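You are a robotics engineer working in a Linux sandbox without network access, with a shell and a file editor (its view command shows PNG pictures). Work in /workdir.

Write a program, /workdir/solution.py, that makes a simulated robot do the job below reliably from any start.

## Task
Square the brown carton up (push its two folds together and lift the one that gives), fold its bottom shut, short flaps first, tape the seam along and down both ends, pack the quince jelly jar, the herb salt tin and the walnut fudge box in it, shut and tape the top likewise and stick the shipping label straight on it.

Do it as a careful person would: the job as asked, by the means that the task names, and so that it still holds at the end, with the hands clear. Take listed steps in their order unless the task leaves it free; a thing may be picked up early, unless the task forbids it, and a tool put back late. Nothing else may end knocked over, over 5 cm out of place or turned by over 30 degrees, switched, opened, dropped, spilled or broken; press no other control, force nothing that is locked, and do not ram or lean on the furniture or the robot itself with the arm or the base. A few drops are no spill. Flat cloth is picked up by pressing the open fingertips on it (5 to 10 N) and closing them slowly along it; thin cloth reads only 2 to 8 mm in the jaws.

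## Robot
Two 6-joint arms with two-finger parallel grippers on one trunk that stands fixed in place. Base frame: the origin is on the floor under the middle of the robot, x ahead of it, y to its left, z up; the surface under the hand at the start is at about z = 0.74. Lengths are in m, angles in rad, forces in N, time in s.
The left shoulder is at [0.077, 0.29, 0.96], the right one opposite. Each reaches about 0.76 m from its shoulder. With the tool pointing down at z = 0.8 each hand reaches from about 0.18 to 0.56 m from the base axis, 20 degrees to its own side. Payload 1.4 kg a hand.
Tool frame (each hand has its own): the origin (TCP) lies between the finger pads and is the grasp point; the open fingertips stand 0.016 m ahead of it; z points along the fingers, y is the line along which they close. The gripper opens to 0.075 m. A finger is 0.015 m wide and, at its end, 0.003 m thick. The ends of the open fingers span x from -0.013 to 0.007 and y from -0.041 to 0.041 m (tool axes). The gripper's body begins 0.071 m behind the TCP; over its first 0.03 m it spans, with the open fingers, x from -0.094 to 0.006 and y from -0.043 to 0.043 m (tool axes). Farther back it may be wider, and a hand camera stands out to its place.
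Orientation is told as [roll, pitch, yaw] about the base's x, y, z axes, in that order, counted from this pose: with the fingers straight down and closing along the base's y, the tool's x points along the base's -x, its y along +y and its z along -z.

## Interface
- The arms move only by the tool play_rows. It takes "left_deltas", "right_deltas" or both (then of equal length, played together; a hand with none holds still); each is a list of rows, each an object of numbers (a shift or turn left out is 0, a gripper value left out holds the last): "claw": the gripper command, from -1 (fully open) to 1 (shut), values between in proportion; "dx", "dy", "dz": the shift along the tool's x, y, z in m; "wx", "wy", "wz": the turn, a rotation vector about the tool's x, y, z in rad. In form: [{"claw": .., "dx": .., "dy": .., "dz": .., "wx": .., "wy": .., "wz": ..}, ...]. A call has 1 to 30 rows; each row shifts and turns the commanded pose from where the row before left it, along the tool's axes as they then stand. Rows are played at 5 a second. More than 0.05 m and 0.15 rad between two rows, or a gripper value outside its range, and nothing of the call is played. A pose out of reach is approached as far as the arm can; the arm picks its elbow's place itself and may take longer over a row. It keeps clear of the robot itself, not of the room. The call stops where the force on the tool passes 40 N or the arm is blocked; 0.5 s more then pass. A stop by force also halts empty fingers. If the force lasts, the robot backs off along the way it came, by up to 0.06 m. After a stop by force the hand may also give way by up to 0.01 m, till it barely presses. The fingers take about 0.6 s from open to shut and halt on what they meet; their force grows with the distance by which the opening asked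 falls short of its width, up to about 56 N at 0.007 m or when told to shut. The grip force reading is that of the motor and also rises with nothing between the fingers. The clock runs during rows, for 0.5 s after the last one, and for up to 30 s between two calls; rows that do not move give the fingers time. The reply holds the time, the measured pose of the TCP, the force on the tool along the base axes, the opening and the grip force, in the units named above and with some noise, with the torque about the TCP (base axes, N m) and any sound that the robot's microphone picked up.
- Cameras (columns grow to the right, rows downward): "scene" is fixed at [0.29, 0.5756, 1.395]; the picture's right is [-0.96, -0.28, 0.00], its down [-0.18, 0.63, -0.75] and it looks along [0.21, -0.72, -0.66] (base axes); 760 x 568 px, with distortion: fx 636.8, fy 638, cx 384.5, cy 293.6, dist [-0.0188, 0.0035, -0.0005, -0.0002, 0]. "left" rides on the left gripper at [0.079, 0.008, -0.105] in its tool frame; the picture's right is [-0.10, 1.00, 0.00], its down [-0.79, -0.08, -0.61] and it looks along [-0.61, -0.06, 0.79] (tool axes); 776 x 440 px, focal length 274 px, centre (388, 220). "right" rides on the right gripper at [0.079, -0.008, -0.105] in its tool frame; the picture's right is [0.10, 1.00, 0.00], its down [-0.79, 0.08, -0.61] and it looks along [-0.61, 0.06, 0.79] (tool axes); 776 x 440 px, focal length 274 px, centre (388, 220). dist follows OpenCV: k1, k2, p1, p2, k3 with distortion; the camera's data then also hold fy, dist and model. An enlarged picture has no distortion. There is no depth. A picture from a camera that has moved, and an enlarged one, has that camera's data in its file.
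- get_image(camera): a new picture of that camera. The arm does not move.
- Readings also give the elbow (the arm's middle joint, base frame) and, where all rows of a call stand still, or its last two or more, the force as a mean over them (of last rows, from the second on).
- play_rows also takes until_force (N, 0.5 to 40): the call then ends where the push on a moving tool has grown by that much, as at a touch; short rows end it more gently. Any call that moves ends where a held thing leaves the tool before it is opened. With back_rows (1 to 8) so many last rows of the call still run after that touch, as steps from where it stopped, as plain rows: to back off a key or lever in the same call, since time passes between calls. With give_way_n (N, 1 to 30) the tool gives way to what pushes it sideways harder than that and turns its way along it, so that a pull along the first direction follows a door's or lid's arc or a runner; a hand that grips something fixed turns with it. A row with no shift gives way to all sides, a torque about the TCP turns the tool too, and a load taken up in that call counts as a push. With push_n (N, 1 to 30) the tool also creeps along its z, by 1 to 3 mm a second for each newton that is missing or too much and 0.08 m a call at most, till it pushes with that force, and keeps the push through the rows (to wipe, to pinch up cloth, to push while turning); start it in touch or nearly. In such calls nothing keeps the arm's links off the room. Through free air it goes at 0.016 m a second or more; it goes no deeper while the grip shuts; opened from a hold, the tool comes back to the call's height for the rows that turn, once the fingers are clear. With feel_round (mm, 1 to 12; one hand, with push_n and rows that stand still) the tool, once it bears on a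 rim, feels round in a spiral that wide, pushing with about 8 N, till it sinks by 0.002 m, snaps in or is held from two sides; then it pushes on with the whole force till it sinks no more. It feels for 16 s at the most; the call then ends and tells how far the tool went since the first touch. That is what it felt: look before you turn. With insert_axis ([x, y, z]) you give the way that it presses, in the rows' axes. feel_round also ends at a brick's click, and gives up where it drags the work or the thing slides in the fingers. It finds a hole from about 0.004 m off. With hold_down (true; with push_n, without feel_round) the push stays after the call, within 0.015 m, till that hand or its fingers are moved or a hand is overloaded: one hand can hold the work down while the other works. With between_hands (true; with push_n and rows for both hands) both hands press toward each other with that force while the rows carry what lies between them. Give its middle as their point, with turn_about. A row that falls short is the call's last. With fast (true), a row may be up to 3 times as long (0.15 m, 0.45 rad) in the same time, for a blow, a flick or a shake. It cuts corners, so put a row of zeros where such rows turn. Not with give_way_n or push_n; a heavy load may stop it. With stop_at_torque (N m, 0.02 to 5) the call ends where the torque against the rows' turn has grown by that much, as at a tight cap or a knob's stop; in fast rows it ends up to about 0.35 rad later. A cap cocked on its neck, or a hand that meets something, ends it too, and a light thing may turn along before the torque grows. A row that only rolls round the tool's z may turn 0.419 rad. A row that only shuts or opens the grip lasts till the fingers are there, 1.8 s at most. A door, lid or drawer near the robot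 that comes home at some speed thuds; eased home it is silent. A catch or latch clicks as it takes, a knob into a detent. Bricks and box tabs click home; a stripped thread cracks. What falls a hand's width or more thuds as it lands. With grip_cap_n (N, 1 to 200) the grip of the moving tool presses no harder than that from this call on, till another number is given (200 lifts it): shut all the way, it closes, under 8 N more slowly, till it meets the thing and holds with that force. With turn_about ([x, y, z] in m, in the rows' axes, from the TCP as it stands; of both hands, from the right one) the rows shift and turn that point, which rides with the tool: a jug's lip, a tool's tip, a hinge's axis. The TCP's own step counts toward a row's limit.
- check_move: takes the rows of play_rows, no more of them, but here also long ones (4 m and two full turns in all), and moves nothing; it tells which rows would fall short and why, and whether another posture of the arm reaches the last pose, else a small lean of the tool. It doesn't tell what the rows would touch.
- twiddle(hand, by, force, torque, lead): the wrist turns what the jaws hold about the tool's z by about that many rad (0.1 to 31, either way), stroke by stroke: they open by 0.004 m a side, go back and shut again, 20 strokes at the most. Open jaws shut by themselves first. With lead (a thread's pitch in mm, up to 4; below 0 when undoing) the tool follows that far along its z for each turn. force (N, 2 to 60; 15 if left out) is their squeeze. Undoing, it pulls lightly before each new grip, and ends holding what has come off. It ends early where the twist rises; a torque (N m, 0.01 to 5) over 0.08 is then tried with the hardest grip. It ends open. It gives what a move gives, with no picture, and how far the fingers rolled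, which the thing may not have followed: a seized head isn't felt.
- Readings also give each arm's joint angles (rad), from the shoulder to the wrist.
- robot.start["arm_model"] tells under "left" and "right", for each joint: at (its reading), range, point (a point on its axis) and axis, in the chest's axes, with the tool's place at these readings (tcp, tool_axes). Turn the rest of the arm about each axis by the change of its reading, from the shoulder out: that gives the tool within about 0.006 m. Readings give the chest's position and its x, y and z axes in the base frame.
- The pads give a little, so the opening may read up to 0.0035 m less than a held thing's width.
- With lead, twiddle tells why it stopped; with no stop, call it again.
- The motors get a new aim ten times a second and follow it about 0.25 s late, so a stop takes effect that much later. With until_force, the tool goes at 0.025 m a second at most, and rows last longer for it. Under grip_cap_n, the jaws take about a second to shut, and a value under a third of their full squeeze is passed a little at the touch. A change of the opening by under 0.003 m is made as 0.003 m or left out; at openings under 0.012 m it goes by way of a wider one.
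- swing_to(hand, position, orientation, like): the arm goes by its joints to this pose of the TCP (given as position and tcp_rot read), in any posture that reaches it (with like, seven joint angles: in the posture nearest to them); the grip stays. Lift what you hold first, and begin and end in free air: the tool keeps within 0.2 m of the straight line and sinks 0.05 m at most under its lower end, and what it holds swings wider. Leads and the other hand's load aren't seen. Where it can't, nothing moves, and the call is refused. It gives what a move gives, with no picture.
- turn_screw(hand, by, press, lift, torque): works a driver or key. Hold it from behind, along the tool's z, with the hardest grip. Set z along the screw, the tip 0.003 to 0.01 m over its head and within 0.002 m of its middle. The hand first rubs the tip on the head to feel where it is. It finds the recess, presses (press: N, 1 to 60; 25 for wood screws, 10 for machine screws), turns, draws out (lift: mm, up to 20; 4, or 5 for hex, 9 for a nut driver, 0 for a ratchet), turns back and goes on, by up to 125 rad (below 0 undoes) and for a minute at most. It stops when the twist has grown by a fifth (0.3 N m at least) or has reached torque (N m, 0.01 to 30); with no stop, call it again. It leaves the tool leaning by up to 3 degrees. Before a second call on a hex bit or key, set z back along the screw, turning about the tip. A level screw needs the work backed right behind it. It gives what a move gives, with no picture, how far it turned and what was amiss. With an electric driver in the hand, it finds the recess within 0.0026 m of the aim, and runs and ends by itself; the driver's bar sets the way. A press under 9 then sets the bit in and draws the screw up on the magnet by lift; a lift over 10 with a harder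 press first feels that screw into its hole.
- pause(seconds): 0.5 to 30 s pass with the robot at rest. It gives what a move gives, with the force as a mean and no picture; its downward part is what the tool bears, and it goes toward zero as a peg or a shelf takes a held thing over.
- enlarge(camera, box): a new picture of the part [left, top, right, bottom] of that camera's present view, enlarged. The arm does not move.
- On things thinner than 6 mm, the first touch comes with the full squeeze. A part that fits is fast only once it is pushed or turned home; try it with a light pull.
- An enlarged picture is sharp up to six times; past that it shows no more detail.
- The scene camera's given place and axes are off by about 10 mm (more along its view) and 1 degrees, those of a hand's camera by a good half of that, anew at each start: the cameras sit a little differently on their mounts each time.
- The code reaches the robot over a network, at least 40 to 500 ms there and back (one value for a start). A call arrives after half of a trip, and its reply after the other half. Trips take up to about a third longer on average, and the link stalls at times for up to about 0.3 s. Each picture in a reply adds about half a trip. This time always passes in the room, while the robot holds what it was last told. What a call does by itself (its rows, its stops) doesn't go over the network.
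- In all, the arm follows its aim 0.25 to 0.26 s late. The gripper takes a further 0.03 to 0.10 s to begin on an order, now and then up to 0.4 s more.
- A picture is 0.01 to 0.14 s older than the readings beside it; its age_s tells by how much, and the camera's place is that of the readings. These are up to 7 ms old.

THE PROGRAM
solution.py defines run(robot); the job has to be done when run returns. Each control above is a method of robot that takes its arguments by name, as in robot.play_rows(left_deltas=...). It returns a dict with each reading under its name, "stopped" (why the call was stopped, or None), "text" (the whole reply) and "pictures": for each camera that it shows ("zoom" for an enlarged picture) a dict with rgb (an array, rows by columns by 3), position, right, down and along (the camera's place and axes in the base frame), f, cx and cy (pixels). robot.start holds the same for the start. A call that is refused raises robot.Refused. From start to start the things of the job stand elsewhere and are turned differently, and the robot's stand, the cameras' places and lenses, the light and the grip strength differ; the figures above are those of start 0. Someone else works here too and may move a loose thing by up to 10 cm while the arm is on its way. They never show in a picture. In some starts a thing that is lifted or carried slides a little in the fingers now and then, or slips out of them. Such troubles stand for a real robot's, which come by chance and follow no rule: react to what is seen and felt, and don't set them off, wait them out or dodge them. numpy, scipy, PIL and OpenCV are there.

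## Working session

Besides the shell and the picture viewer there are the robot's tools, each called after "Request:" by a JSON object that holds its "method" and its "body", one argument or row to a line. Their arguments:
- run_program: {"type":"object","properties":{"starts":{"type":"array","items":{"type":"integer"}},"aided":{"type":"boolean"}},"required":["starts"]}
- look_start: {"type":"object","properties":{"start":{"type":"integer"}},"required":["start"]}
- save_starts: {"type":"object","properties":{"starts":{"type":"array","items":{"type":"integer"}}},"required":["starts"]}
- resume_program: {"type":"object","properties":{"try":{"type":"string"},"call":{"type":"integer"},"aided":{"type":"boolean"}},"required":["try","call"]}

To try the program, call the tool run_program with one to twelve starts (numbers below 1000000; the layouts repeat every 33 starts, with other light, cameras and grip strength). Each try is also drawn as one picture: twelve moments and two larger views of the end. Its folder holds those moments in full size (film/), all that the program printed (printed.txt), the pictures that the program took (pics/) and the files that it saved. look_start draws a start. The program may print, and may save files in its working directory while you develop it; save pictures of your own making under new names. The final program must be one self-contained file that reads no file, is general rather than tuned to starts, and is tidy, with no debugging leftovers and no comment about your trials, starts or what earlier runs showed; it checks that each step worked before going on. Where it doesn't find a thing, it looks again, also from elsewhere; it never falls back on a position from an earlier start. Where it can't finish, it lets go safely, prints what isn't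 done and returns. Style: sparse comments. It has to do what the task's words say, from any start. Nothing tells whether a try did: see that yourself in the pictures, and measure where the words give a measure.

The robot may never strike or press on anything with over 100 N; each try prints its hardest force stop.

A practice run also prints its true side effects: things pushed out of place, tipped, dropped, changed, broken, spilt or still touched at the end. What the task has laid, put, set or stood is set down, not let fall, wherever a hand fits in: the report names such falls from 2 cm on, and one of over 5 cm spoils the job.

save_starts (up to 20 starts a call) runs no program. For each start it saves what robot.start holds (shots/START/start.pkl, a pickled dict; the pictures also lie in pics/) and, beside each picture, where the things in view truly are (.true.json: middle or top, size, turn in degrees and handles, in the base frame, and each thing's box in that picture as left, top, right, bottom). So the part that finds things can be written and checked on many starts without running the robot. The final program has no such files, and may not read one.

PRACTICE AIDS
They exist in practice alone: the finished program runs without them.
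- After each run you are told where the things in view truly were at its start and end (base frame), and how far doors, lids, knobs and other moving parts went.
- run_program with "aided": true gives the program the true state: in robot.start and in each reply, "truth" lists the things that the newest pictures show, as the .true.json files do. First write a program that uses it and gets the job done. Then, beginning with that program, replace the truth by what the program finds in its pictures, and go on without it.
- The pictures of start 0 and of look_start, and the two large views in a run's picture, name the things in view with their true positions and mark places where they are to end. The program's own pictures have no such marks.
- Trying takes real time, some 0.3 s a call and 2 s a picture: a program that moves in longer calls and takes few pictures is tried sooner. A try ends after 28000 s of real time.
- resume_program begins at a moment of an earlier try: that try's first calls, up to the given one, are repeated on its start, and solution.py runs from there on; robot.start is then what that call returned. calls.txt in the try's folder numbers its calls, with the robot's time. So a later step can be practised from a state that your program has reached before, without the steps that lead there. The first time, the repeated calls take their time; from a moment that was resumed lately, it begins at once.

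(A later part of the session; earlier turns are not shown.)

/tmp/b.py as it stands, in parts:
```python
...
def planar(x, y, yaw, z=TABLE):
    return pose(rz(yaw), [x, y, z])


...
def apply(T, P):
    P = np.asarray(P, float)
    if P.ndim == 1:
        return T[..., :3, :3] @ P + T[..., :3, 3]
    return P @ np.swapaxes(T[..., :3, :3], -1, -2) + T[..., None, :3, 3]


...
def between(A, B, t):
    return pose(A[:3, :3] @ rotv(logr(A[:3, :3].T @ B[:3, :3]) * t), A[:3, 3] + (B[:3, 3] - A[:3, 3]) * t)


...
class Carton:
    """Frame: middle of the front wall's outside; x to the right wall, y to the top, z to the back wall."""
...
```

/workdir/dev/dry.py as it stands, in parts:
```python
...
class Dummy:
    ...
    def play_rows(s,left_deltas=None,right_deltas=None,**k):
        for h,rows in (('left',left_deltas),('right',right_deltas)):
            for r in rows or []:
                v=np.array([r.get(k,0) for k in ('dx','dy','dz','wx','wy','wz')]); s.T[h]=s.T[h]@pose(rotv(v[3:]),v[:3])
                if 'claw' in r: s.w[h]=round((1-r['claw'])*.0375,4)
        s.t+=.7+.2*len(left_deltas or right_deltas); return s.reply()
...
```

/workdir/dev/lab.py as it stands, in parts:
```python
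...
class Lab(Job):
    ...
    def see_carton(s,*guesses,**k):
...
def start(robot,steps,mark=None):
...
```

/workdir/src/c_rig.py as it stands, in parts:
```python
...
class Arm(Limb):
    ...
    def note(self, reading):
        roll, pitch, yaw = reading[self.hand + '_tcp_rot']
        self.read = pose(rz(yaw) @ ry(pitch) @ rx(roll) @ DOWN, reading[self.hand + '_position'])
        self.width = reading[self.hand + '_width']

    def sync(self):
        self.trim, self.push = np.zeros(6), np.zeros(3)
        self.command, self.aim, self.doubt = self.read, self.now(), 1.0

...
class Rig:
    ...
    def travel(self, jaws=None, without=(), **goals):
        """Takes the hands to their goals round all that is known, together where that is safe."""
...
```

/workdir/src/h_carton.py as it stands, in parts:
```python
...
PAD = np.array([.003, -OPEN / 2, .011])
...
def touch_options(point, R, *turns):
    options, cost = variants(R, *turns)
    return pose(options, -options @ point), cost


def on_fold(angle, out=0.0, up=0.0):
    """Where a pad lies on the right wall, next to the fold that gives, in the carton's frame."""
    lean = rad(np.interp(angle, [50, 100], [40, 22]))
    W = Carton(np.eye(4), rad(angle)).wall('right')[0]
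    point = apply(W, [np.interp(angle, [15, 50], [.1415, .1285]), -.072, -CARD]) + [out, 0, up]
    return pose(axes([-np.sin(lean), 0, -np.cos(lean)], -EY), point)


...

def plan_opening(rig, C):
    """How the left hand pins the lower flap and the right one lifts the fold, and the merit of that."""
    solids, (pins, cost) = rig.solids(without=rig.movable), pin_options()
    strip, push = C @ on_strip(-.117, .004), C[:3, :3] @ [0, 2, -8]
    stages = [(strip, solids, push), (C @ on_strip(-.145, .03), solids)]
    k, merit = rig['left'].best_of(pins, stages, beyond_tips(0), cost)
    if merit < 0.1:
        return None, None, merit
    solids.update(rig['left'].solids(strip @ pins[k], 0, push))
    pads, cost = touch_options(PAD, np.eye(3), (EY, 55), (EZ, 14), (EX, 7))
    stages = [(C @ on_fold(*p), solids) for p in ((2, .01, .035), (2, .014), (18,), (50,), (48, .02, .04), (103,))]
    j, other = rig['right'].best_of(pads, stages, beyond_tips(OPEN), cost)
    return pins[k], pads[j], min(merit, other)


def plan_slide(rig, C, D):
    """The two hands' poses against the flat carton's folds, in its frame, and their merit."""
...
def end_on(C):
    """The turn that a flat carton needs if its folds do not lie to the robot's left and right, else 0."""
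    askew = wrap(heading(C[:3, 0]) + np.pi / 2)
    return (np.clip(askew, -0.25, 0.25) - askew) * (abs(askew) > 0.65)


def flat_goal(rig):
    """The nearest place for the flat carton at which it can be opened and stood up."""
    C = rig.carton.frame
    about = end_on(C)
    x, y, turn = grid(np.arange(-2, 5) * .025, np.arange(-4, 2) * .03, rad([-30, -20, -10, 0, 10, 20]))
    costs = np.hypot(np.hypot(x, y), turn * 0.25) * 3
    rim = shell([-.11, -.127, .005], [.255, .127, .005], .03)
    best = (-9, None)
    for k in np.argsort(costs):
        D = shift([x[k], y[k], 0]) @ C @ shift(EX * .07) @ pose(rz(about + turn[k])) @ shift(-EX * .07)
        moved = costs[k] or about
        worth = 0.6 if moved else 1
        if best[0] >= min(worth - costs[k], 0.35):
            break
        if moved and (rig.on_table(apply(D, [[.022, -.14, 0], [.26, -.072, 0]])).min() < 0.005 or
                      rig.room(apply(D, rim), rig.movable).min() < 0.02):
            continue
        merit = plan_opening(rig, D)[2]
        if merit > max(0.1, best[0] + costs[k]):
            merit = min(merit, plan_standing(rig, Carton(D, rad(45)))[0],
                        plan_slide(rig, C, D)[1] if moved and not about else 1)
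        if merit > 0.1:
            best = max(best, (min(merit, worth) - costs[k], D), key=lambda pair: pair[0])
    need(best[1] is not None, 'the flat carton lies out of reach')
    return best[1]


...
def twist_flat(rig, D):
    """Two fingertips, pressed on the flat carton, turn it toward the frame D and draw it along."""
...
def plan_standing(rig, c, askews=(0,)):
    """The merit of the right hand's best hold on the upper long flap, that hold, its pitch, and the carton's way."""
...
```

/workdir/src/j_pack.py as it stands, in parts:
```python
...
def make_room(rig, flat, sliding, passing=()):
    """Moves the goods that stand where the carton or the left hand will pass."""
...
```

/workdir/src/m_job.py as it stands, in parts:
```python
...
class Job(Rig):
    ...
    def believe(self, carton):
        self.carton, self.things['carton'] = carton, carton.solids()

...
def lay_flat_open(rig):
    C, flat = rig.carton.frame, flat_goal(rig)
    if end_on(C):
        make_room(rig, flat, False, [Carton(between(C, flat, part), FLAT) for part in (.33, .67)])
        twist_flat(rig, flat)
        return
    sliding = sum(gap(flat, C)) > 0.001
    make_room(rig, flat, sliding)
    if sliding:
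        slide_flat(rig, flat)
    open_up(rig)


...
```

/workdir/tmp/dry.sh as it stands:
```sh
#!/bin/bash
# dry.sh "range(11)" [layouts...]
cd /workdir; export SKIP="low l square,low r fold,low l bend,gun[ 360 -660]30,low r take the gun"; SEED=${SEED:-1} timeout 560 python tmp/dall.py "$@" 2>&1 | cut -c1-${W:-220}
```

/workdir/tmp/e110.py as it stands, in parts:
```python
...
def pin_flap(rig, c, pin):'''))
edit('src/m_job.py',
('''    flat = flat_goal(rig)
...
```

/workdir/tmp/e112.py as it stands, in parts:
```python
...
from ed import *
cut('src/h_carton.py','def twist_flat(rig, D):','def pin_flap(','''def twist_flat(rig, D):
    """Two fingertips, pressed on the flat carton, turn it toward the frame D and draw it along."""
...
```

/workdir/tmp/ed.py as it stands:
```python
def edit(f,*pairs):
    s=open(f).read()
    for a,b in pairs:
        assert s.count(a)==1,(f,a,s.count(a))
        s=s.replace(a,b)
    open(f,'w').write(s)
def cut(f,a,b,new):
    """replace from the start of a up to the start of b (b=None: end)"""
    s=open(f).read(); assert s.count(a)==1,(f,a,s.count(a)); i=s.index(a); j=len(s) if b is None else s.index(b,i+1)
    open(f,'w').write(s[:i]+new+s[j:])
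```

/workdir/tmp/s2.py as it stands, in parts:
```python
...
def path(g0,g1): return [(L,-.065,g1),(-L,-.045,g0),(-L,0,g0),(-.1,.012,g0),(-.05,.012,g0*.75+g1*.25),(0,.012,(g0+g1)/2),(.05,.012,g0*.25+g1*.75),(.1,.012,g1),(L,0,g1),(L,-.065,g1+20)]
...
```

```bash
cd /workdir && cat > tmp/e118.py <<'E'
import sys; sys.path.insert(0,'tmp')
from ed import *
edit('src/h_carton.py',
('''def plan_opening(rig, C):''','''@cache
def pad_options():
    """Ways to hold a pad to the fold with which the fingertip, on the table, gets well under it, and their costs."""
    pads, cost = touch_options(PAD, np.eye(3), (EY, 55), (EZ, 14), (EX, 7))
    corners = np.array([[.007, 0, 0], [.007, 0, .016], [-.002, 0, .016], [-.018, 0, 0]])
    outline = np.linspace(corners[:-1], corners[1:], 60).reshape(-1, 3)
    x, _, z = np.moveaxis(apply(on_fold(2) @ pads, outline), -1, 0)
    below = z < z.min(1, keepdims=True) + 0.003
    under = np.where(below, 1, x).min(1) - np.where(below, x, 1).min(1)
    return pads[under > 0.0018], cost[under > 0.0018]


def plan_opening(rig, C):'''),
('''    pads, cost = touch_options(PAD, np.eye(3), (EY, 55), (EZ, 14), (EX, 7))
    stages = [(C @ on_fold''','''    pads, cost = pad_options()
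    stages = [(C @ on_fold'''),
('''        if merit > max(0.1, best[0] + costs[k]):
            merit = min(merit, plan_standing(rig, Carton(D, rad(45)))[0],
                        plan_slide(rig, C, D)[1] if moved and not about else 1)
        if merit > 0.1:
            best = max(best, (min(merit, worth) - costs[k], D), key=lambda pair: pair[0])
''','''        if merit > max(0.1, best[0] + costs[k]):
            merit = min(merit, worth, plan_standing(rig, Carton(D, rad(45)))[0])
        if merit > max(0.1, best[0] + costs[k]):
            sliding = plan_slide(rig, C, D)[1] if moved and not about else 1
            merit = min(merit, sliding) if sliding > 0.1 else merit - 2
            best = max(best, (merit - costs[k], D), key=lambda pair: pair[0])
'''))
edit('src/m_job.py',
('''    if end_on(C):
        make_room(rig, flat, False, [Carton(between(C, flat, part), FLAT) for part in (.33, .67)])
        twist_flat(rig, flat)
        return
    sliding = sum(gap(flat, C)) > 0.001
''','''    sliding = sum(gap(flat, C)) > 0.001
    if end_on(C) or (sliding and plan_slide(rig, C, flat)[1] <= 0.1):
        make_room(rig, flat, False, [Carton(between(C, flat, part), FLAT) for part in (.33, .67)])
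        twist_flat(rig, flat)
        return
'''))
E
python tmp/e118.py && python - <<'E'
import sys; sys.path.insert(0,'/workdir/dev'); from lab import *
p,c=pad_options(); print(len(p)); a=Rotation.from_matrix(p[:,:3,:3]).as_euler('yzx',degrees=True).round()
for ex in (-7,0,7):
  for ez in (-14,-7,0,7,14): print(ex,ez,a[(a[:,1]==ez)&(a[:,2]==ex)][:,0])
E
(time W=330 tmp/dry.sh "range(3)") 2>&1 | tail -40
```

```text
103
-7 -14 [-55. -47.  55.]
-7 -7 [-55. -47. -39. -31. -24.   0.   8.  16.  47.  55.]
-7 0 [-55. -47. -39. -31. -24. -16.  -8.   0.   8.  16.  24.  31.  39.  47.  55.]
-7 7 [-55. -47. -39. -31. -24. -16.  -8.   0.  16.  24.  31.  39.]
-7 14 [-47. -39. -31. -24. -16.  -8.]
0 -14 [47. 55.]
0 -7 [-55. -47. -39.   8.  47.  55.]
0 0 [-55. -47. -39. -31. -24. -16.  -8.   0.   8.  16.  24.  31.  39.  47.  55.]
0 7 [-47. -39. -31. -24. -16.  -8.   0.  39.]
0 14 [-31. -24. -16.  -8.]
7 -14 [47. 55.]
7 -7 [47. 55.]
7 0 [-55. -47. -39. -31. -24. -16.  -8.   0.   8.  16.  24.  31.  39.  47.  55.]
7 7 [-16.  -8.]
7 14 [-8.]
0 (4s,93s): off [ 2 -2] [0 3]; gun[ 360 -660]10
1 (5s,92s): off [ 3 -1] [-7 -1]; gun[ 360 -660]10
2 (5s,112s): off [-4 -1] [-1 -1]; box[330 100]
3 (5s,114s): off [-5  2] [-2  1]; gun[ 360 -660]20; jar[530 180]
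4 (8s,144s): off [0 0] [0 2]; gun[ 380 -700]10; jar[550 100]; box[370 180]; slide[-13   1]-10
5 (8s,110s): off [0 0] [4 0]; gun[ 400 -660]10; slide[23  7]-20
6 (4s,111s): off [-1  2] [3 1]; gun[ 360 -640]40; jar[430 320]
7 (4s,111s): off [ 7 -3] [-1 -4]; gun[ 360 -660]20; jar[430  60]; CLOSE pin_flap 190 {'l:told slab': 1}; CLOSE square_up 355 {'arms': 3}
8 (6s,112s): off [-5  1] [-2  2]; gun[ 380 -620]40; jar[370 340]
9 (4s,93s): off [-5  1] [ 0 -1]; gun[ 380 -660]10
10 (7s,124s): off [ 0 -2] [4 0]; gun[ 360 -660]20; jar[330 220]; slide[62 -3]-10
11 (8s,127s): off [-3  0] [-4  1]; gun[ 380 -660]20; jar[390 120]; slide[61 35]-10
12 (5s,112s): off [ 1 -2] [-2 -2]; gun[ 360 -660]40; box[330 120]
13 (5s,91s): off [-7  2] [3 1]; gun[ 360 -660]10
14 (4s,112s): off [4 2] [3 1]; gun[ 360 -660]40; jar[410 260]
15 (5s,129s): off [4 0] [-7  0]; gun[ 360 -660]10; box[370 180]; jar[550 240]
16 (4s,92s): off [-7  0] [ 4 -2]; gun[ 360 -660]40
17 (8s,138s): off [6 0] [0 0]; gun[ 360 -660]20; jar[550 220]; slide[ 0 30]0
18 (7s,127s): off [-7  1] [2 1]; gun[ 360 -680]20; jar[330 180]; slide[37  0]-10
19 (5s,92s): off [-1  0] [-3 -1]
20 (6s,125s): off [-3  3] [ 1 -2]; gun[ 380 -660]10; jar[330 260]; slide[25  0]0
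21 (5s,111s): off [-4  3] [-6 -2]; gun[ 360 -640]20; jar[410 200]; CLOSE open_up 231 {'l:slab': 1}
22 (11s,161s): off [ 4 -2] [1 0]; gun[ 380 -660]20; tin[470 180]; box[390 280]; jar[550 240]; slide[-14  35]-10
23 (4s,113s): off [1 2] [ 5 -1]; gun[ 360 -660]20; jar[510 260]
24 (23s,112s): off [-5  1] [-7  0]; gun[ 240 -580]0; twist to[ 429 -167]-114
25 (22s,128s): off [-2 -2] [-5  1]; gun[ 360 -660]20; jar[530 260]; slide[ 23 -22]-20
26 (5s,112s): off [ 4 -2] [ 3 -1]; gun[ 360 -660]20; jar[530 300]
27 (4s,93s): off [-2 -3] [-1  1]; gun[ 360 -640]40
28 (7s,127s): off [2 3] [ 1 -1]; gun[ 380 -660]20; jar[550 220]; slide[12  3]-10
29 (5s,92s): off [-1  1] [1 0]; gun[ 380 -660]40
30 (15s,107s): off [1 0] [-7 -1]; gun[ 360 -660]10; slide[12  2]-10
31 (4s,111s): off [-2  4] [-6  0]; gun[ 360 -660]20; box[330 100]
32 (4s,113s): off [-1  2] [ 5 -1]; gun[ 360 -660]10; box[390 120]

real	1m54.243s
user	3m40.064s
sys	0m0.911s
```

```bash
cd /workdir && cat > tmp/e119.py <<'E'
import sys; sys.path.insert(0,'tmp')
from ed import *
edit('src/h_carton.py',
('''    x, _, z = np.moveaxis(apply(on_fold(2) @ pads, outline), -1, 0)
    below = z < z.min(1, keepdims=True) + 0.003
''','''    x, _, z = np.moveaxis(apply(on_fold(2) @ pads, outline), -1, 0)
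    below = z < apply(on_fold(2) @ pads, FINGER * [1, -1, 1])[:, :, 2:].min(1) + 0.005
'''),
('''    return pads[under > 0.0018], cost[under > 0.0018]''','''    good = (under > 0.0018) & (under < 0.004)
    return pads[good], cost[good]'''))
E
python tmp/e119.py && python - <<'E'
import sys; sys.path.insert(0,'/workdir/dev'); from lab import *
p,c=pad_options(); print(len(p)); a=Rotation.from_matrix(p[:,:3,:3]).as_euler('yzx',degrees=True).round()
for ex in (-7,0,7):
  for ez in (-14,-7,0,7,14): print(ex,ez,a[(a[:,1]==ez)&(a[:,2]==ex)][:,0])
E
for s in 2 3 4; do SEED=$s W=200 tmp/dry.sh "range(3)" 2>&1 | grep -E "FAIL|Error|twist|CLOSE|\([1-9][0-9]s|HITCH"; done
```

```text
82
-7 -14 [-55. -47.]
-7 -7 [-55. -47. -39. -31.   8.  16.]
-7 0 [-55. -47. -39. -31. -24. -16.  -8.   0.   8.  16.  24.]
-7 7 [-55. -47. -39. -31. -24. -16.  -8.   0.]
-7 14 [-47. -39. -31. -24. -16.  -8.]
0 -14 [-55.]
0 -7 [-55. -47. -39.   8.]
0 0 [-55. -47. -39. -31. -24. -16.  -8.   0.   8.  16.  24.]
0 7 [-55. -47. -39. -31. -24. -16.  -8.   0.]
0 14 [-31. -24. -16.  -8.]
7 -14 []
7 -7 [-55.]
7 0 [-55. -47. -39. -31. -24. -16.  -8.   0.   8.  16.  24.]
7 7 [-39. -31. -24. -16.  -8.   0.]
7 14 [-24. -16.  -8.]
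5 (10s,109s): off [2 1] [-7  4]; gun[ 400 -660]10; slide[23 37]-20
10 (8s,127s): off [ 5 -1] [-5  1]; gun[ 360 -660]10; jar[330 220]; slide[75  0]0; CLOSE square_up 356 {'arms': 1}
16 (4s,95s): off [4 1] [-1 -4]; gun[ 380 -660]10; CLOSE square_up 356 {'arms': 3}
19 (4s,96s): off [ 7 -2] [-4  2]; gun[ 380 -660]20; CLOSE square_up 356 {'arms': 0}
21 (4s,110s): off [-2  2] [-2  1]; gun[ 380 -640]30; jar[410 200]; CLOSE open_up 232 {'l:slab': 1}
22 (10s,161s): off [-6  0] [ 6 -1]; gun[ 360 -660]10; tin[470 180]; box[390 280]; jar[550 240]; slide[-14  35]-10
24 (6s,112s): off [-6  1] [ 0 -1]; gun[ 240 -580]0; twist to[ 429 -167]-104
28 (16s,129s): off [-1  3] [-7  1]; gun[ 360 -660]10; jar[550 220]; slide[-1  4]-20
10 (6s,125s): off [-3  0] [ 2 -1]; gun[ 360 -660]40; jar[330 220]; slide[37 -3]-10; CLOSE open_up 232 {'l:slab': -1}
14 (4s,112s): off [4 0] [2 2]; gun[ 360 -660]0; jar[410 260]; CLOSE pin_flap 181 {'l:told slab': 2}; CLOSE pin_flap 182 {'l:told slab': 1}; CLOSE pin_flap 191 {'l:told slab': 2}; CLOSE open_up 231 {'l
21 (4s,110s): off [-6 -1] [-1  1]; gun[ 360 -640]30; jar[410 200]; CLOSE open_up 232 {'l:slab': 1}
24 (5s,112s): off [-3 -3] [7 1]; gun[ 240 -580]0; twist to[ 429 -167]-104
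25 (21s,128s): off [1 1] [-3 -4]; jar[530 260]; slide[ 11 -25]-10
10 (6s,124s): off [-6  1] [ 2 -2]; gun[ 360 -660]10; jar[330 220]; slide[37 -3]-10; CLOSE open_up 232 {'l:slab': -1}
11 (10s,126s): off [0 1] [-3 -1]; gun[ 360 -660]10; jar[330 260]; slide[36 35]-10
17 (22s,106s): off [ 1 -2] [-7  2]; gun[ 380 -660]20; slide[12  2]-10
24 (8s,116s): off [4 0] [-5  1]; gun[ 240 -580]0; twist to[ 429 -167]-114
```

```bash
cd /workdir && sed -n 196,222p runs/113_start259/calls.txt | tr '\n' ';'; cat > solution.py <<'E'
import sys; sys.path.insert(0,'/workdir/dev')
from lab import *
def prep(g):
    for a in g.arms.values():
        a.note(g.robot.start); a.jaws=a.width; a.sync()
    g.note('jar',planar(.547,.22,0)); g.note('gun',g.places['gun'])
    g.believe(Carton(planar(.544,-.087,rad(-80)),FLAT))
    g.travel(**REST)
    g.see_carton(g.carton)
def run(robot):
    start(robot,[prep,2],'114_start259/mark_s1')
E
```

```text
196 439.9 s play_rows;197 442.2 s play_rows;198 444.0 s play_rows;199 444.4 s get_image;200 446.4 s play_rows;201 448.4 s play_rows;202 450.1 s play_rows;203 452.1 s play_rows;204 454.7 s play_rows;205 457.1 s play_rows;206 458.9 s play_rows;207 460.6 s play_rows;208 467.3 s play_rows;209 467.8 s enlarge;210 468.5 s get_image;211 469.3 s get_image;212 485.4 s play_rows;213 487.1 s play_rows;214 489.3 s play_rows;215 491.1 s play_rows;216 492.8 s play_rows;217 494.6 s play_rows;218 496.7 s play_rows;219 500.1 s play_rows;220 500.5 s enlarge;221 501.3 s get_image;222 502.1 s get_image;
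```

Request:
{"method": "resume_program", "body": {
  "try": "113_start259",
  "call": 222,
  "aided": true
}}

```text
start 259: the program ran to its end; ended at 683 s after 90 calls; force stops 0; side effects: none; picture: runs/119_start259/film.png
truly, at the start (base frame, m): brown carton middle [0.502, -0.115, 0.742], turned -70.0 degrees; quince jelly jar middle [0.441, 0.062, 0.777], turned -93.0 degrees; brown carton inside top [0.457, -0.131, 0.816], turned -70.0 degrees; herb salt tin middle [0.459, 0.178, 0.77], turned -104.0 degrees; walnut fudge box middle [0.369, 0.151, 0.758], turned -92.0 degrees; shipping label middle [0.566, 0.078, 0.815], turned -80.0 degrees; brown carton left bottom flap middle [0.409, -0.113, 0.748], turned to 0.0 degrees (shut 90.0, open 0.0); brown carton front bottom flap middle [0.417, -0.145, 0.742], turned to 0.0 degrees (shut 90.0, open 0.0); brown carton left wall middle [0.49, -0.084, 0.748], turned to 2.0 degrees (shut 90.0, open 0.0); brown carton back bottom flap middle [0.466, -0.282, 0.751], turned to 0.0 degrees (shut 90.0, open 0.0); brown carton back wall middle [0.551, -0.251, 0.751], turned to 178.0 degrees (shut 90.0, open 0.0); brown carton left top flap middle [0.572, -0.055, 0.748], turned to 0.0 degrees (shut 90.0, open 0.0); brown carton front top flap middle [0.586, -0.084, 0.742], turned to 0.0 degrees (shut 90.0, open 0.0); brown carton back top flap middle [0.636, -0.22, 0.751], turned to 0.0 degrees (shut 90.0, open 0.0); label stand middle [0.595, 0.083, 0.777], turned -80.0 degrees
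truly, at the end (base frame, m): brown carton middle [0.489, -0.118, 0.866], turned 124.0 degrees; quince jelly jar middle [0.547, 0.221, 0.777], turned -72.0 degrees; brown carton inside top [0.427, -0.159, 0.914], turned 124.0 degrees; herb salt tin middle [0.459, 0.178, 0.77], turned -104.0 degrees; walnut fudge box middle [0.369, 0.151, 0.758], turned -92.0 degrees; shipping label middle [0.566, 0.078, 0.815], turned -80.0 degrees; brown carton back bottom flap middle [0.361, -0.195, 0.957], turned to -1.5 degrees (shut 90.0, open 0.0); brown carton front bottom flap middle [0.494, -0.115, 0.956], turned to -8.1 degrees (shut 90.0, open 0.0); brown carton right bottom flap middle [0.367, -0.068, 0.953], turned to 1.2 degrees (shut 90.0, open 0.0); brown carton left bottom flap middle [0.484, -0.245, 0.953], turned to 0.2 degrees (shut 90.0, open 0.0); brown carton right wall middle [0.366, -0.067, 0.866], turned to 87.2 degrees (shut 90.0, open 0.0); brown carton back wall middle [0.362, -0.194, 0.866], turned to 92.8 degrees (shut 90.0, open 0.0); brown carton left wall middle [0.484, -0.245, 0.866], turned to 87.2 degrees (shut 90.0, open 0.0); brown carton right top flap middle [0.367, -0.067, 0.78], turned to 0.9 degrees (shut 90.0, open 0.0); brown carton front top flap middle [0.489, -0.118, 0.776], turned to 0.8 degrees (shut 90.0, open 0.0); brown carton back top flap middle [0.363, -0.194, 0.776], turned to 1.4 degrees (shut 90.0, open 0.0)
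truly, parts that move: brown carton left bottom flap turns from 90 (shut) to 0 (open) degrees: 0 at the start, 0 to 0.2 on the way, 0.2 at the end; brown carton front bottom flap turns from 90 (shut) to 0 (open) degrees: 0 at the start, -21.2 to 0 on the way, -8.1 at the end; brown carton left wall turns from 90 (shut) to 0 (open) degrees: 2 at the start, 2 to 135 on the way, 87.2 at the end; brown carton back bottom flap turns from 90 (shut) to 0 (open) degrees: 0 at the start, -13.1 to 0.5 on the way, -1.5 at the end; brown carton back wall turns from 90 (shut) to 0 (open) degrees: 178 at the start, 45 to 178 on the way, 92.8 at the end; brown carton left top flap turns from 90 (shut) to 0 (open) degrees: 0 at the start, -1.2 to 0 on the way, -1.2 at the end; brown carton front top flap turns from 90 (shut) to 0 (open) degrees: 0 at the start, 0 to 0.9 on the way, 0.8 at the end; brown carton back top flap turns from 90 (shut) to 0 (open) degrees: 0 at the start, 0 to 1.5 on the way, 1.4 at the end
/workdir/src/h_carton.py:149: RuntimeWarning: divide by zero encountered in scalar divide
  way = inv(C) @ between(C, D, min(1, 1 / gap(C, D)[1]))
```

```bash
cd /workdir && cut -c1-210 runs/119_start259/log.txt
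```

```text
[63 517s] prep [ 557 -158  746] yaw=-78 up=0.00 wall=2.0  | err=[ 0.2 -1.  -0.3] rot=[-0.   0.1  0.1] wall+0.0  slr:0.51/1.1 slrr:0.59/0.9 
[67 533s] twist_flat? [ 557 -158  746] yaw=-78 up=0.00 wall=2.0  | err=[-1.1  1.2 -0.4] rot=[0.1 0.  0.4] wall+0.0  slr:0.67/1.2 
[70 540s] (pressed) [ 557 -158  747] yaw=-79 up=0.00 wall=2.0  l:[-25  17  12] e=[ 4 -1  3] r:[166 -21  17] e=[-1 -1  7]
[72 543s] (twisted) [ 544 -175  746] yaw=-78 up=-0.00 wall=2.0  l:[-24  15  11] e=[-6 10  2] r:[168 -23  16] e=[-10  11   7]
[78 552s] twist_flat [ 543 -178  746] yaw=-79 up=0.00 wall=2.0  | err=[ 0.6 -0.1 -0.4] rot=[0.1 0.  0.2] wall+0.0  slr:0.59/1.0 
MARK half call 78
[82 562s] open_up? [ 543 -178  746] yaw=-79 up=0.00 wall=2.0  | err=[ 0.2  0.5 -0.2] rot=[-0.1  0.   0.3] wall+0.0  slr:0.74/1.2 
[87 571s] (pin -0.1270 0.0051) [ 543 -178  746] yaw=-79 up=0.00 wall=2.0  l:[  23 -127    4] e=[2 0 0] r:[257 -73  39] e=[ 0 -1 -1]
[92 578s] (pin -0.1234 0.0011) [ 543 -178  746] yaw=-79 up=0.00 wall=2.0  l:[  26 -124    6] e=[4 0 2] r:[257 -72  39] e=[ 1  0 -1]
[98 588s] (touch) [ 543 -178  746] yaw=-79 up=0.00 wall=2.0  l:[  28 -124    7] e=[6 0 4] r:[250 -73   8] e=[ 2 -2  3]
[100 592s] (18 0.0030 0.0020) [ 544 -171  766] yaw=-78 up=0.00 wall=17.7  l:[  29 -125    7] e=[4 1 4] r:[241 -75  41] e=[-1  0 -2]
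[102 594s] (36 0.0046 0.0063) [ 544 -161  783] yaw=-78 up=0.00 wall=32.7  l:[  29 -125    8] e=[3 3 4] r:[223 -78  74] e=[ 4  0 -5]
[104 597s] (58 0.0052 0.0065) [ 541 -143  802] yaw=-78 up=0.00 wall=53.1  l:[  29 -125    8] e=[3 3 4] r:[186 -80 107] e=[ 5 -1 -4]
[106 600s] (103 0.0053 0.0024) [528 -85 815] yaw=-77 up=0.00 wall=101.7 rb=4 l:[  29 -125    8] e=[3 3 4] r:[ 85 -81 130] e=[ 0 -3  0]
[108 604s] (eased) [ 543 -149  796] yaw=-77 up=0.00 wall=45.9  l:[  29 -125    7] e=[3 3 4] r:[226 -82 144] e=[ 2 -1 -3]
[111 608s] (unpinned) [ 543 -149  796] yaw=-77 up=-0.00 wall=45.9  l:[  26 -161   41] e=[ 2 -1  1] r:[225 -82 146] e=[ 2 -1 -1]
[115 615s] open_up [ 543 -149  796] yaw=-77 up=-0.00 wall=45.9  | err=[ 0.2  0.5 -0.2] rot=[-0.  -0.  -0.1] wall-0.0  slr:0.61/1.6 
MARK half call 115
[119 626s] stand_up? [ 543 -149  796] yaw=-77 up=-0.00 wall=45.9  | err=[-0.3  0.4 -0.2] rot=[-0.  -0.  -0.2] wall-0.1  slr:0.63/1.6 
[124 643s] (stood) [ 436 -165  870] yaw=135 up=-1.00 wall=52.0  l:[ 457 -161  168] e=[ 1  2 -1] r:[13 58 36] e=[0 0 1]
[126 646s] (let go) [ 434 -161  866] yaw=136 up=-1.00 wall=52.3  l:[ 442 -159  193] e=[ 1  2 -1] r:[ 6 61 37] e=[-1 -1  1]
[130 649s] stand_up [ 434 -161  866] yaw=136 up=-1.00 wall=52.3  | err=[ 2.8 -0.6  0.1] rot=[ 0.   0.  -1.1] wall-0.7  slr:0.64/2.4 
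MARK stood call 130
  low l square the carton: m=0.43 z=[ 0.38 -0.67 -0.64]
[134 657s] square_up? [ 434 -161  866] yaw=136 up=-1.00 wall=52.3  | err=[ 0.7 -0.5  0.1] rot=[ 0.   0.  -0.4] wall+0.0  slr:0.72/2.3 
[140 673s] (sheared) [ 418 -148  875] yaw=128 up=-1.00 wall=135.0 bb=-12 fb=-20 l:[ 82 -64  22] e=[-3 -8 -6] r:[-54  59  34] e=[13  9 -2]
[146 680s] square_up [ 420 -157  866] yaw=123 up=-1.00 wall=87.2 fb=-8 | err=[ 2.3 -0.5  0.1] rot=[ 0.   0.  -0.1] wall+0.5  slr:0.74/2.4 
MARK s2 call 146
```

```bash
cd /workdir && python - <<'E'
import sys; sys.path.insert(0,'tmp')
from ed import *
edit('src/h_carton.py',('between(C, D, min(1, 1 / gap(C, D)[1]))','between(C, D, 1 / max(1, gap(C, D)[1]))'))
E
grep -n "MARK" runs/114_start259/log.txt; ls runs/114_start259/*.pkl | grep mark; ls -d runs/11[0-9]*; grep -n "MARK s5" runs/112_start*/log.txt; sed -n '/MARK s5/,/MARK s6/p' runs/114_start259/log.txt | cut -c1-200; cat src/e_camera.py | sed -n 1,175p
```

```text
3:MARK s0 call 45
6:MARK s1 call 56
24:MARK half call 120
29:MARK stood call 136
33:MARK s2 call 152
runs/114_start259/mark_half.pkl
runs/114_start259/mark_s0.pkl
runs/114_start259/mark_s1.pkl
runs/114_start259/mark_s2.pkl
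runs/114_start259/mark_stood.pkl
runs/110_start24
runs/110_start57
runs/110_start90
runs/111_start24
runs/111_start57
runs/112_start123
runs/112_start24
runs/112_start57
runs/112_start90
runs/113_start257
runs/113_start258
runs/113_start259
runs/113_start260
runs/113_start261
runs/113_start262
runs/113_start263
runs/113_start264
runs/113_start265
runs/113_start266
runs/113_start267
runs/113_start268
runs/114_start259
runs/115_start259
runs/116_start259
runs/117_start259
runs/118_start259
runs/119_start259
runs/112_start123/log.txt:133:MARK s5 call 368
runs/112_start24/log.txt:120:MARK s5 call 325
runs/112_start57/log.txt:120:MARK s5 call 308
runs/112_start90/log.txt:117:MARK s5 call 313
# ---------------------------------------------------------------- pictures

def camera_pose(data):
    u, _, v = np.linalg.svd(np.c_[data['right'], data['down'], data['along']])
    return pose(u @ v, data['position'])


def polygon(solid):
    _, half, radius = solid
    if not radius:
        return half[:2] * [[1, 1], [-1, 1], [-1, -1], [1, -1]]
    return rings([0, 0], radius + half[0], [0], 24)[:, :2]


def pierces(solids, eye, rays):
    """Which of the rays from the eye meet a solid."""
    hit = np.zeros(len(rays), bool)
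    for solid in solids:
        frame, half, _ = solid
        corners = polygon(solid)
        outward = unit(np.cross(np.c_[np.roll(corners, -1, 0) - corners, np.zeros(len(corners))], EZ))
        normals = np.vstack([outward, EZ, -EZ])
        room = np.r_[(outward[:, :2] * corners).sum(1), half[2], half[2]] - normals @ apply(frame, eye)
        slope = normals @ frame[:3, :3] @ rays.T
        t = room[:, None] / np.where(slope == 0, 1e-12, slope)
        hit |= np.where(slope < 0, t, 0).max(0) < np.where(slope >= 0, t, np.inf).min(0)
    return hit


def outline(solids, eye, spacing):
    """Points on the solids' joint outline as the eye sees it, the way out at each, and the solid it belongs to."""
    points, directions, owners = [], [], []
    for k, solid in enumerate(solids):
        flat = polygon(solid)
        low, high = (apply(inv(solid[0]), np.c_[flat, np.full(len(flat), s * solid[1][2])]) for s in (-1, 1))
        starts = np.vstack([low, high, low])
        spans = np.vstack([np.roll(low, -1, 0), np.roll(high, -1, 0), high]) - starts
        counts = np.round(np.linalg.norm(spans, axis=1) / spacing + 0.25 * bool(solid[2])).astype(int)
        edge = np.repeat(np.arange(len(counts)), counts)
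        part = (np.arange(len(edge)) - (np.cumsum(counts) - counts)[edge] + 0.5) / counts[edge]
        points.append(starts[edge] + spans[edge] * part[:, None])
        directions.append(spans[edge])
        owners.append(np.full(len(edge), k))
    P = np.vstack(points)
    side = unit(np.cross(np.vstack(directions), P - eye))
    one, other = (pierces(solids, eye, P + s * 1e-4 * side - eye) for s in (1, -1))
    keep = one != other
    return P[keep], np.where(one[:, None], -side, side)[keep], np.concatenate(owners)[keep]


class View:
    """A picture as logarithms (red over green, green over blue, lightness), without what the robot hides."""

    def __init__(self, camera, data, T, blockers):
        self.camera, self.T, self.rgb = camera, T, data['rgb']
        self.f, self.centre = data['f'], np.array([data['cx'], data['cy']]) - 0.5
        height, width = self.rgb.shape[:2]
        rows, columns = grid(np.arange(1.5, height, 4), np.arange(1.5, width, 4))
        hidden = pierces(blockers, self.eye, self.rays(np.c_[columns, rows]) @ T[:3, :3].T)
        hidden = cv2.dilate(hidden.reshape(len(set(rows)), -1).astype(np.uint8), np.ones((3, 3)))
        self.free = cv2.resize(hidden, (width, height), interpolation=cv2.INTER_NEAREST) == 0
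        red, green, blue = np.log(cv2.GaussianBlur(self.rgb.astype(np.float32), (0, 0), 0.6) + 4).transpose(2, 0, 1)
        self.colour = np.dstack([red - green, green - blue, (red + green + blue) / 3])
        self.colour[~self.free] = np.nan

    @property
    def eye(self):
        return self.T[:3, 3]

    def rays(self, pixels):
        return np.c_[(pixels - self.centre) / self.f, np.ones(len(pixels))]

    def pixels(self, P):
        Y = (P - self.eye) @ self.T[:3, :3]
        return np.where(Y[..., 2:] > 0.02, Y[..., :2] / np.maximum(Y[..., 2:], 0.02) * self.f + self.centre, -99)

    def pixel_size(self, P):
        return np.linalg.norm(P - self.eye, axis=-1) / self.f

    def tinted(self, tint, blur=0.0):
        F = self.colour @ np.float32(tint)
        if blur > 0.8:
            weight = cv2.GaussianBlur(self.free.astype(np.float32), (0, 0), blur)
            F = np.where(self.free, cv2.GaussianBlur(np.nan_to_num(F), (0, 0), blur) / (weight + 1e-6), np.nan)
        return F

    def read(self, F, P, order=1):
        return map_coordinates(F, np.moveaxis(self.pixels(P)[..., ::-1], -1, 0), order=order, cval=np.nan)

    def edges(self, solids, tint, reach):
        """Outline points in view, their ways out, solids, and how far out the tint drops (nan where it doesn't)."""
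        P, side, owner = outline(solids, self.eye, 0.006)
        if not len(P):
            return P, side, owner, np.zeros(0)
        half = np.maximum(reach / 5, 1.6 * self.pixel_size(P))[:, None, None]
        F = self.tinted(tint, 0.35 * np.median(half[:, 0, 0] / self.pixel_size(P)))
        across = np.linspace(-reach, reach, 25)
        line = P[:, None] + across[:, None] * side[:, None]
        along = unit(np.cross(side, P - self.eye))[:, None] * 0.0015
        drop = sum(self.read(F, line + k * along - half * side[:, None]) -
                   self.read(F, line + k * along + half * side[:, None]) for k in (-1, 0, 1)) / 3
        seen = np.isfinite(drop[:, 9:16]).all(1)
        drop = drop[seen]
        k = np.clip(np.nan_to_num(np.minimum(drop, 1 + drop / 9) * (1 - 0.4 * (across / reach) ** 2)).argmax(1), 3, 21)
        near = np.take_along_axis(drop, k[:, None] + np.arange(-3, 4), 1)
        peak = np.nan_to_num(near).argmax(1)
        a, b, c = np.take_along_axis(near, np.clip(peak, 1, 5)[:, None] + np.arange(-1, 2), 1).T
        offset = across[k + peak - 3] + (a - c) / np.minimum(a - 2 * b + c, -1e-9) * reach / 24
        return P[seen], side[seen], owner[seen], np.where((b > 0.35) & (b >= a) & (b >= c), offset, np.nan)


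def scan(views, model, guesses, radius, step):
    """The best of the guesses (x, y, ...), each shifted all over a disc, and how much of its outline is there.

    model(guess) lists the parts of a thing, each as its solids and the tint under which they stand out.
    """
    dx, dy = grid(*[np.arange(-round(radius / step), round(radius / step) + 1) * step] * 2)
    shifts = np.c_[dx, dy, 0 * dx][np.hypot(dx, dy) <= radius + 1e-6]
    middle = np.r_[guesses[0][:2], TABLE]
    maps = [[view.tinted(tint, 0.35 * step / view.pixel_size(middle)) for view in views]
            for _, tint in model(guesses[0])]
    best = (-1, guesses[0])
    for x in guesses:
        found, seen = 0, 25
        for (solids, _), pictures in zip(model(x), maps):
            for view, F in zip(views, pictures):
                P, side, _ = (part[::1 + len(part) // 40] for part in outline(solids, view.eye, 0.008))
                inner, outer = (view.read(F, P + s * step * side + shifts[:, None], 0) for s in (-0.9, 0.9))
                drop = np.clip(inner - outer, -0.5, 1) - 0.6 * np.clip(np.abs(inner - outer) - 3, 0, 1)
                found, seen = found + np.nansum(drop, 1), seen + np.isfinite(drop).sum(1)
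        k = np.argmax(found / seen)
        if (found / seen)[k] > best[0]:
            best = ((found / seen)[k], np.r_[x[:2] + shifts[k, :2], x[2:]])
    return best[1], best[0]


def fit(views, model, x, spread, reaches=(.012, .008, .004, .003)):
    """Fits a model's outline to the views. Returns its numbers, the share of outline found, and their errors."""
    x, first, prior = np.array(x, float), np.array(x, float), np.array(spread) ** -2.0
    for reach in reaches:
        slopes, offsets, weights = [], [], []
        for (solids, tint), *others in zip(model(x), *(model(x + d) for d in np.eye(len(x)) * 1e-5)):
            moves = [inv(np.array([s[0] for s in other])) @ np.array([s[0] for s in solids]) for other, _ in others]
            for view in views:
                P, side, owner, offset = view.edges(solids, tint, reach)
                slopes.append(np.array([((M[owner, :3, :3] @ P[..., None])[..., 0] + M[owner, :3, 3] - P) * side
                                        for M in moves]).sum(-1).T / 1e-5)
                offsets.append(offset)
                weights.append(np.full(len(P), 0.0012 ** -2 * 8 / (30 + len(P))))
        J, offset, weight = np.vstack(slopes), np.concatenate(offsets), np.concatenate(weights)
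        weight, offset = np.where(np.isfinite(offset), weight, 0), np.nan_to_num(offset, nan=1.0)
        step = np.zeros(len(x))
        for _ in range(6):
            w = weight / (1 + ((offset - J @ step) / (reach / 3 + 0.0005)) ** 2) ** 2
            H = J.T @ (J * w[:, None]) + np.diag(prior)
            step = np.linalg.solve(H, J.T @ (w * offset) + prior * (first - x))
        x = x + step
    share = (np.abs(offset - J @ step) < 0.0025).sum() / (len(offset) + 5)
    return x, share, np.sqrt(np.diag(np.linalg.inv(H)))


def view_pose(rig, hand, target, direction, distance, spread=24):
    """A free pose from which the hand's camera sees the target, beside the fingers, along about that direction."""
    arm = rig[hand]
    sight = axes(direction, [.3, .5, .1])
    sights, cost = variants(sight, (sight[:, 0], spread), (sight[:, 1], spread), weight=0.6)
    sights, cost = sights[::3], cost[::3]
    u, v, roll = grid((-.5, 0, .5), (-.45, -.25), rad(np.arange(0, 360, 20)))
    inside = rz(roll) @ np.array([axes([a, b, 1], EX).T for a, b in zip(u, v)])
    cameras = pose(sights[:, None] @ inside, (target - sights[:, :, 2] * distance)[:, None])
    options = cameras.reshape(-1, 4, 4) @ inv(arm.mount @ arm.lens)
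    cost = (cost[:, None] + abs(u) * 0.2).ravel()
    cost += 0.05 * np.abs(arm.angles(options) - arm.angles(arm.aim)).max(1) + 9 * (options[:, 0, 3] < 0.23)
    points = np.vstack([hand_points(OPEN), arm.load])
    return options[arm.select('look', options, [(np.eye(4), rig.solids(hand))], points, cost, 0.03)]
```

```bash
cd /workdir && sed -n 1,112p src/g_seeing.py
```

```text
# ---------------------------------------------------------------- seeing the things

# Weights on a view's colours under which each kind of surface stands out from the table by about 1.
CARDBOARD, LIT_CARDBOARD = (1, 4.4, .6), (0, 1.5, 1.2)
PURPLE, GOLD, GREEN, RED, LIGHT = (0, -1.5, 0), (-.5, 1.5, 1), (-2.5, .3, 0), (1, -1, 0), (0, -.5, 1)
FLAT = rad(2)


def plate(T, lo, hi, z):
    return box(T, [*lo, z - 1e-4], [*hi, z])


def disc(T, radius, z):
    return cylinder(T, radius, z - 1e-4, z)


def flat_carton(x):
    panels = Carton(planar(*x), FLAT).panels()
    return [([plate(T, lo[:2], hi[:2], lo[2]) for name, T, lo, hi in panels if np.ravel(name)[0] in ('left', 'back')],
             LIT_CARDBOARD)]


def gun_face(T):
    handle = box(T, [-.152, -.027, .014], [-.023, -.007, .044])
    return [([handle, disc(T @ shift([.037, .008, 0]), .0365, .053)], RED)]


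def gun_ring(T):
    """The dark gap between the tape roll and its hub."""
    hub = T @ shift([.038, .009, 0])
    return [([disc(hub, .0363, .053)], (0, 0, 1)), ([disc(hub, .0383, .054)], (0, 0, -1))]


def appearance(name):
    """The model of a loose thing, by its x, y and yaw."""
    def model(x):
        T = planar(*x) @ LYING.get(name, np.eye(4))
        if name == 'box':
            return [(list(solids_of(name, T).values()), PURPLE)]
        if name in ('jar', 'lying jar'):
            lid, body = cylinder(T, .0228, .06, .075), cylinder(T, .026, .004, .054)
            return [([lid, body], (.3, 1, 1)), ([lid if name in LYING else disc(T, .0228, .074)], GOLD)]
        if name == 'lying tin':
            lid, body = cylinder(T, .0265, .047, .06), cylinder(T, .0255, 0, .047)
            return [([body], (-2, 0, .3)), ([lid, body], (-2, 0, 1))]
        if name == 'tin':
            return [([disc(T, .0265, .059)], (0, 0, 1.3)), ([cylinder(T, .0255, 0, .04)], GREEN)]
        if name == 'gun':
            return gun_face(T)
        return [([plate(T, -LABEL / 2, LABEL / 2, LABEL_HEIGHT)], LIGHT)]
    return model


SYMMETRY = {'box': np.pi, 'jar': 0, 'tin': 0, 'gun': 2 * np.pi, 'label': np.pi, **dict.fromkeys(LYING, 2 * np.pi)}


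def locate(views, name, guess):
    """A thing's x, y and yaw near the guess, and the share of its outline that is there; 0 if the yaw is in doubt."""
    x, share, errors = fit(views, appearance(name), guess, (.02, .02, .2 if SYMMETRY[name] else 1e-6))
    return x, share * (errors[2] < 0.1)


def find(views, name, middle, radius):
    """Like locate, all over a disc and at any yaw."""
    yaws = np.arange(0, SYMMETRY[name] + 1e-6, rad(8 if name == 'gun' else 15))
    return locate(views, name, scan(views, appearance(name), [(*middle, yaw) for yaw in yaws], radius, 0.008)[0])


def find_flat(views):
    """The flat carton's x, y and yaw; the slots between its flaps tell which way round it lies."""
    def sheet(x):
        return [([plate(planar(*x), [-.177, -.125], [.177, .125], .01)], CARDBOARD)]

    def slot_darkness(x):
        P = np.stack(np.meshgrid(np.arange(.02, .06, .002), np.arange(.065, .11, .005), [.011]), -1)[:, :, 0]
        light = np.array([view.read(view.colour[..., 2], apply(planar(*x), P * [1, end, 1])).mean(0)
                          for view in views for end in ENDS.values()])
        return np.nansum(np.median(light, 1) - light.min(1))

    x, score = scan(views[::2], sheet, [(.45, -.17, yaw) for yaw in rad(np.arange(0, 180, 8))], 0.3, 0.016)
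    need(score > 0.3, 'the flat carton is not to be seen')
    x = fit(views, sheet, x, (.03, .03, .2), (.02, .012))[0]
    ways = [np.r_[x[:2] - rz(yaw)[:2, 0] * SHORT / 2, yaw] for yaw in (x[2], x[2] - np.pi)]
    return fit(views, flat_carton, max(ways, key=slot_darkness), (.03, .03, .2))[0]


def fit_carton(views, c, radius):
    """Fits the carton's place and folds. Returns it, the share of its outline that is there, and the error left."""
    middle, flat = c.middle(), c.angle == FLAT
    loose = [(name, end) for name in CREASE for end in ENDS if not flat and c.flaps.get((name, end)) != np.pi / 2]
    stiff = flat or len(loose) < 8
    spread = [.02, .02, .15, 1e-4 if flat else .02 if stiff else .15]
    spread += [.2 if end == 'bottom' else .06 for _, end in loose]

    def shaped(x):
        return c.but(planar(*x[:3], 0) @ shift(-middle * [1, 1, 0]) @ c.frame, c.angle + x[3] * (not flat),
                     {key: c.flaps.get(key, 0) + bend for key, bend in zip(loose, x[4:])})

    def model(x):
        s = shaped(x)
        if flat:
            return flat_carton([*s.frame[:2, 3], heading(s.frame[:3, 0])])
        return [(list(s.solids().values()), CARDBOARD)]

    x = np.r_[middle[:2], np.zeros(len(spread) - 2)]
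    if radius:
        for turns, reach, step in ((np.arange(-40, 41, 8), radius, .015), (np.arange(-8, 9, 4), .04, .008)):
            x = scan(views, model, [x + turn * np.eye(len(x))[2] for turn in rad(turns)], reach, step)[0]
    x, share, errors = fit(views, model, x, spread, (.02, .012, .008, .005, .004))
    return shaped(x), share, np.linalg.norm(errors[:4] * [1, 1, .1, .07])
```

```bash
cd /workdir && cat > solution.py <<'E'
import sys; sys.path.insert(0,'/workdir/dev')
from lab import *
done=set()
def drop(s,name):
    a=s['right']
    if a.held and a.held[0]==name and name not in done:
        done.add(name); print('DROP',name,s.n)
        s.robot.play_rows(right_deltas=[{'claw':-1}]*4); s.robot.play_rows(right_deltas=[{'claw':1}]*4)
_see=Lab.see_carton
def see_carton(s,*g,**k):
    c=_see(s,*g,**k); drop(s,'jar'); return c
Lab.see_carton=see_carton
_travel=Lab.travel
def travel(s,*a,**k):
    _travel(s,*a,**k)
    if sys._getframe(1).f_code.co_name=='stow' and 'right' in k: drop(s,'tin')
Lab.travel=travel
def prep(g):
    for a in g.arms.values(): a.last_held=a.aim
def run(robot):
    start(robot,[prep,6],'112_start24/mark_s5')
E
```

```text
(no output)
```

Request:
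{"method": "resume_program", "body": {
  "try": "112_start24",
  "call": 325,
  "aided": true
}}

```text
start 24: the program ran to its end; ended at 1020 s after 286 calls; force stops 0; side effects: parcel salt was dropped, not set down; herb salt tin was let fall 20 cm into its place; picture: runs/120_start24/film.png
truly, at the start (base frame, m): brown carton middle [0.422, -0.152, 0.742], turned -168.0 degrees; quince jelly jar middle [0.589, 0.059, 0.777], turned -100.0 degrees; brown carton inside top [0.412, -0.106, 0.816], turned -168.0 degrees; herb salt tin middle [0.676, 0.151, 0.77], turned -144.0 degrees; walnut fudge box middle [0.57, 0.179, 0.758], turned -122.0 degrees; shipping label middle [0.685, -0.024, 0.815], turned -156.0 degrees; brown carton back wall middle [0.281, -0.183, 0.751], turned to 178.0 degrees (shut 90.0, open 0.0); brown carton back bottom flap middle [0.261, -0.094, 0.751], turned to 0.0 degrees (shut 90.0, open 0.0); brown carton right bottom flap middle [0.23, -0.105, 0.744], turned to 0.0 degrees (shut 90.0, open 0.0); brown carton back top flap middle [0.3, -0.271, 0.751], turned to 0.1 degrees (shut 90.0, open 0.0); brown carton front bottom flap middle [0.403, -0.064, 0.742], turned to 0.0 degrees (shut 90.0, open 0.0); brown carton left wall middle [0.454, -0.145, 0.749], turned to 2.0 degrees (shut 90.0, open 0.0); brown carton left bottom flap middle [0.436, -0.061, 0.749], turned to 0.0 degrees (shut 90.0, open 0.0); brown carton front top flap middle [0.441, -0.24, 0.742], turned to 0.1 degrees (shut 90.0, open 0.0); brown carton left top flap middle [0.472, -0.229, 0.749], turned to 0.0 degrees (shut 90.0, open 0.0); red tape gun middle [0.295, -0.372, 0.769], turned -51.0 degrees
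truly, at the end (base frame, m): brown carton middle [0.431, -0.252, 0.795], turned 132.0 degrees; quince jelly jar middle [0.463, -0.217, 0.781], turned 151.0 degrees; herb salt tin middle [0.411, -0.18, 0.773], turned 127.0 degrees; walnut fudge box middle [0.506, -0.174, 0.765], turned -48.0 degrees; shipping label middle [0.685, -0.024, 0.815], turned -156.0 degrees; brown carton front top flap middle [0.431, -0.252, 0.885], turned to 1.2 degrees (shut 90.0, open 0.0); brown carton right top flap middle [0.414, -0.122, 0.881], turned to 1.3 degrees (shut 90.0, open 0.0); brown carton right wall middle [0.413, -0.122, 0.795], turned to 88.5 degrees (shut 90.0, open 0.0); brown carton back top flap middle [0.538, -0.15, 0.885], turned to 1.0 degrees (shut 90.0, open 0.0); brown carton left top flap middle [0.556, -0.28, 0.881], turned to 1.0 degrees (shut 90.0, open 0.0); brown carton right bottom flap middle [0.438, -0.148, 0.745], turned to 89.7 degrees (shut 90.0, open 0.0); brown carton left wall middle [0.556, -0.28, 0.795], turned to 88.5 degrees (shut 90.0, open 0.0); brown carton back wall middle [0.539, -0.15, 0.795], turned to 91.5 degrees (shut 90.0, open 0.0); red tape gun middle [0.257, -0.573, 0.769], turned 50.0 degrees; brown carton back bottom flap middle [0.511, -0.174, 0.742], turned to 90.0 degrees (shut 90.0, open 0.0)
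truly, parts that move: brown carton back wall turns from 90 (shut) to 0 (open) degrees: 178 at the start, 45 to 178 on the way, 91.5 at the end; brown carton back bottom flap turns from 90 (shut) to 0 (open) degrees: 0 at the start, -17.1 to 90.4 on the way, 90 at the end; brown carton right bottom flap turns from 90 (shut) to 0 (open) degrees: 0 at the start, 0 to 146.8 on the way, 89.7 at the end; brown carton back top flap turns from 90 (shut) to 0 (open) degrees: 0.1 at the start, -0.3 to 1.8 on the way, 1 at the end; brown carton front bottom flap turns from 90 (shut) to 0 (open) degrees: 0 at the start, -16.8 to 90.2 on the way, 90 at the end; brown carton left wall turns from 90 (shut) to 0 (open) degrees: 2 at the start, 2 to 135 on the way, 88.5 at the end; brown carton left bottom flap turns from 90 (shut) to 0 (open) degrees: 0 at the start, -0.6 to 144.2 on the way, 89.7 at the end; brown carton front top flap turns from 90 (shut) to 0 (open) degrees: 0.1 at the start, 0.1 to 9.5 on the way, 1.2 at the end
```

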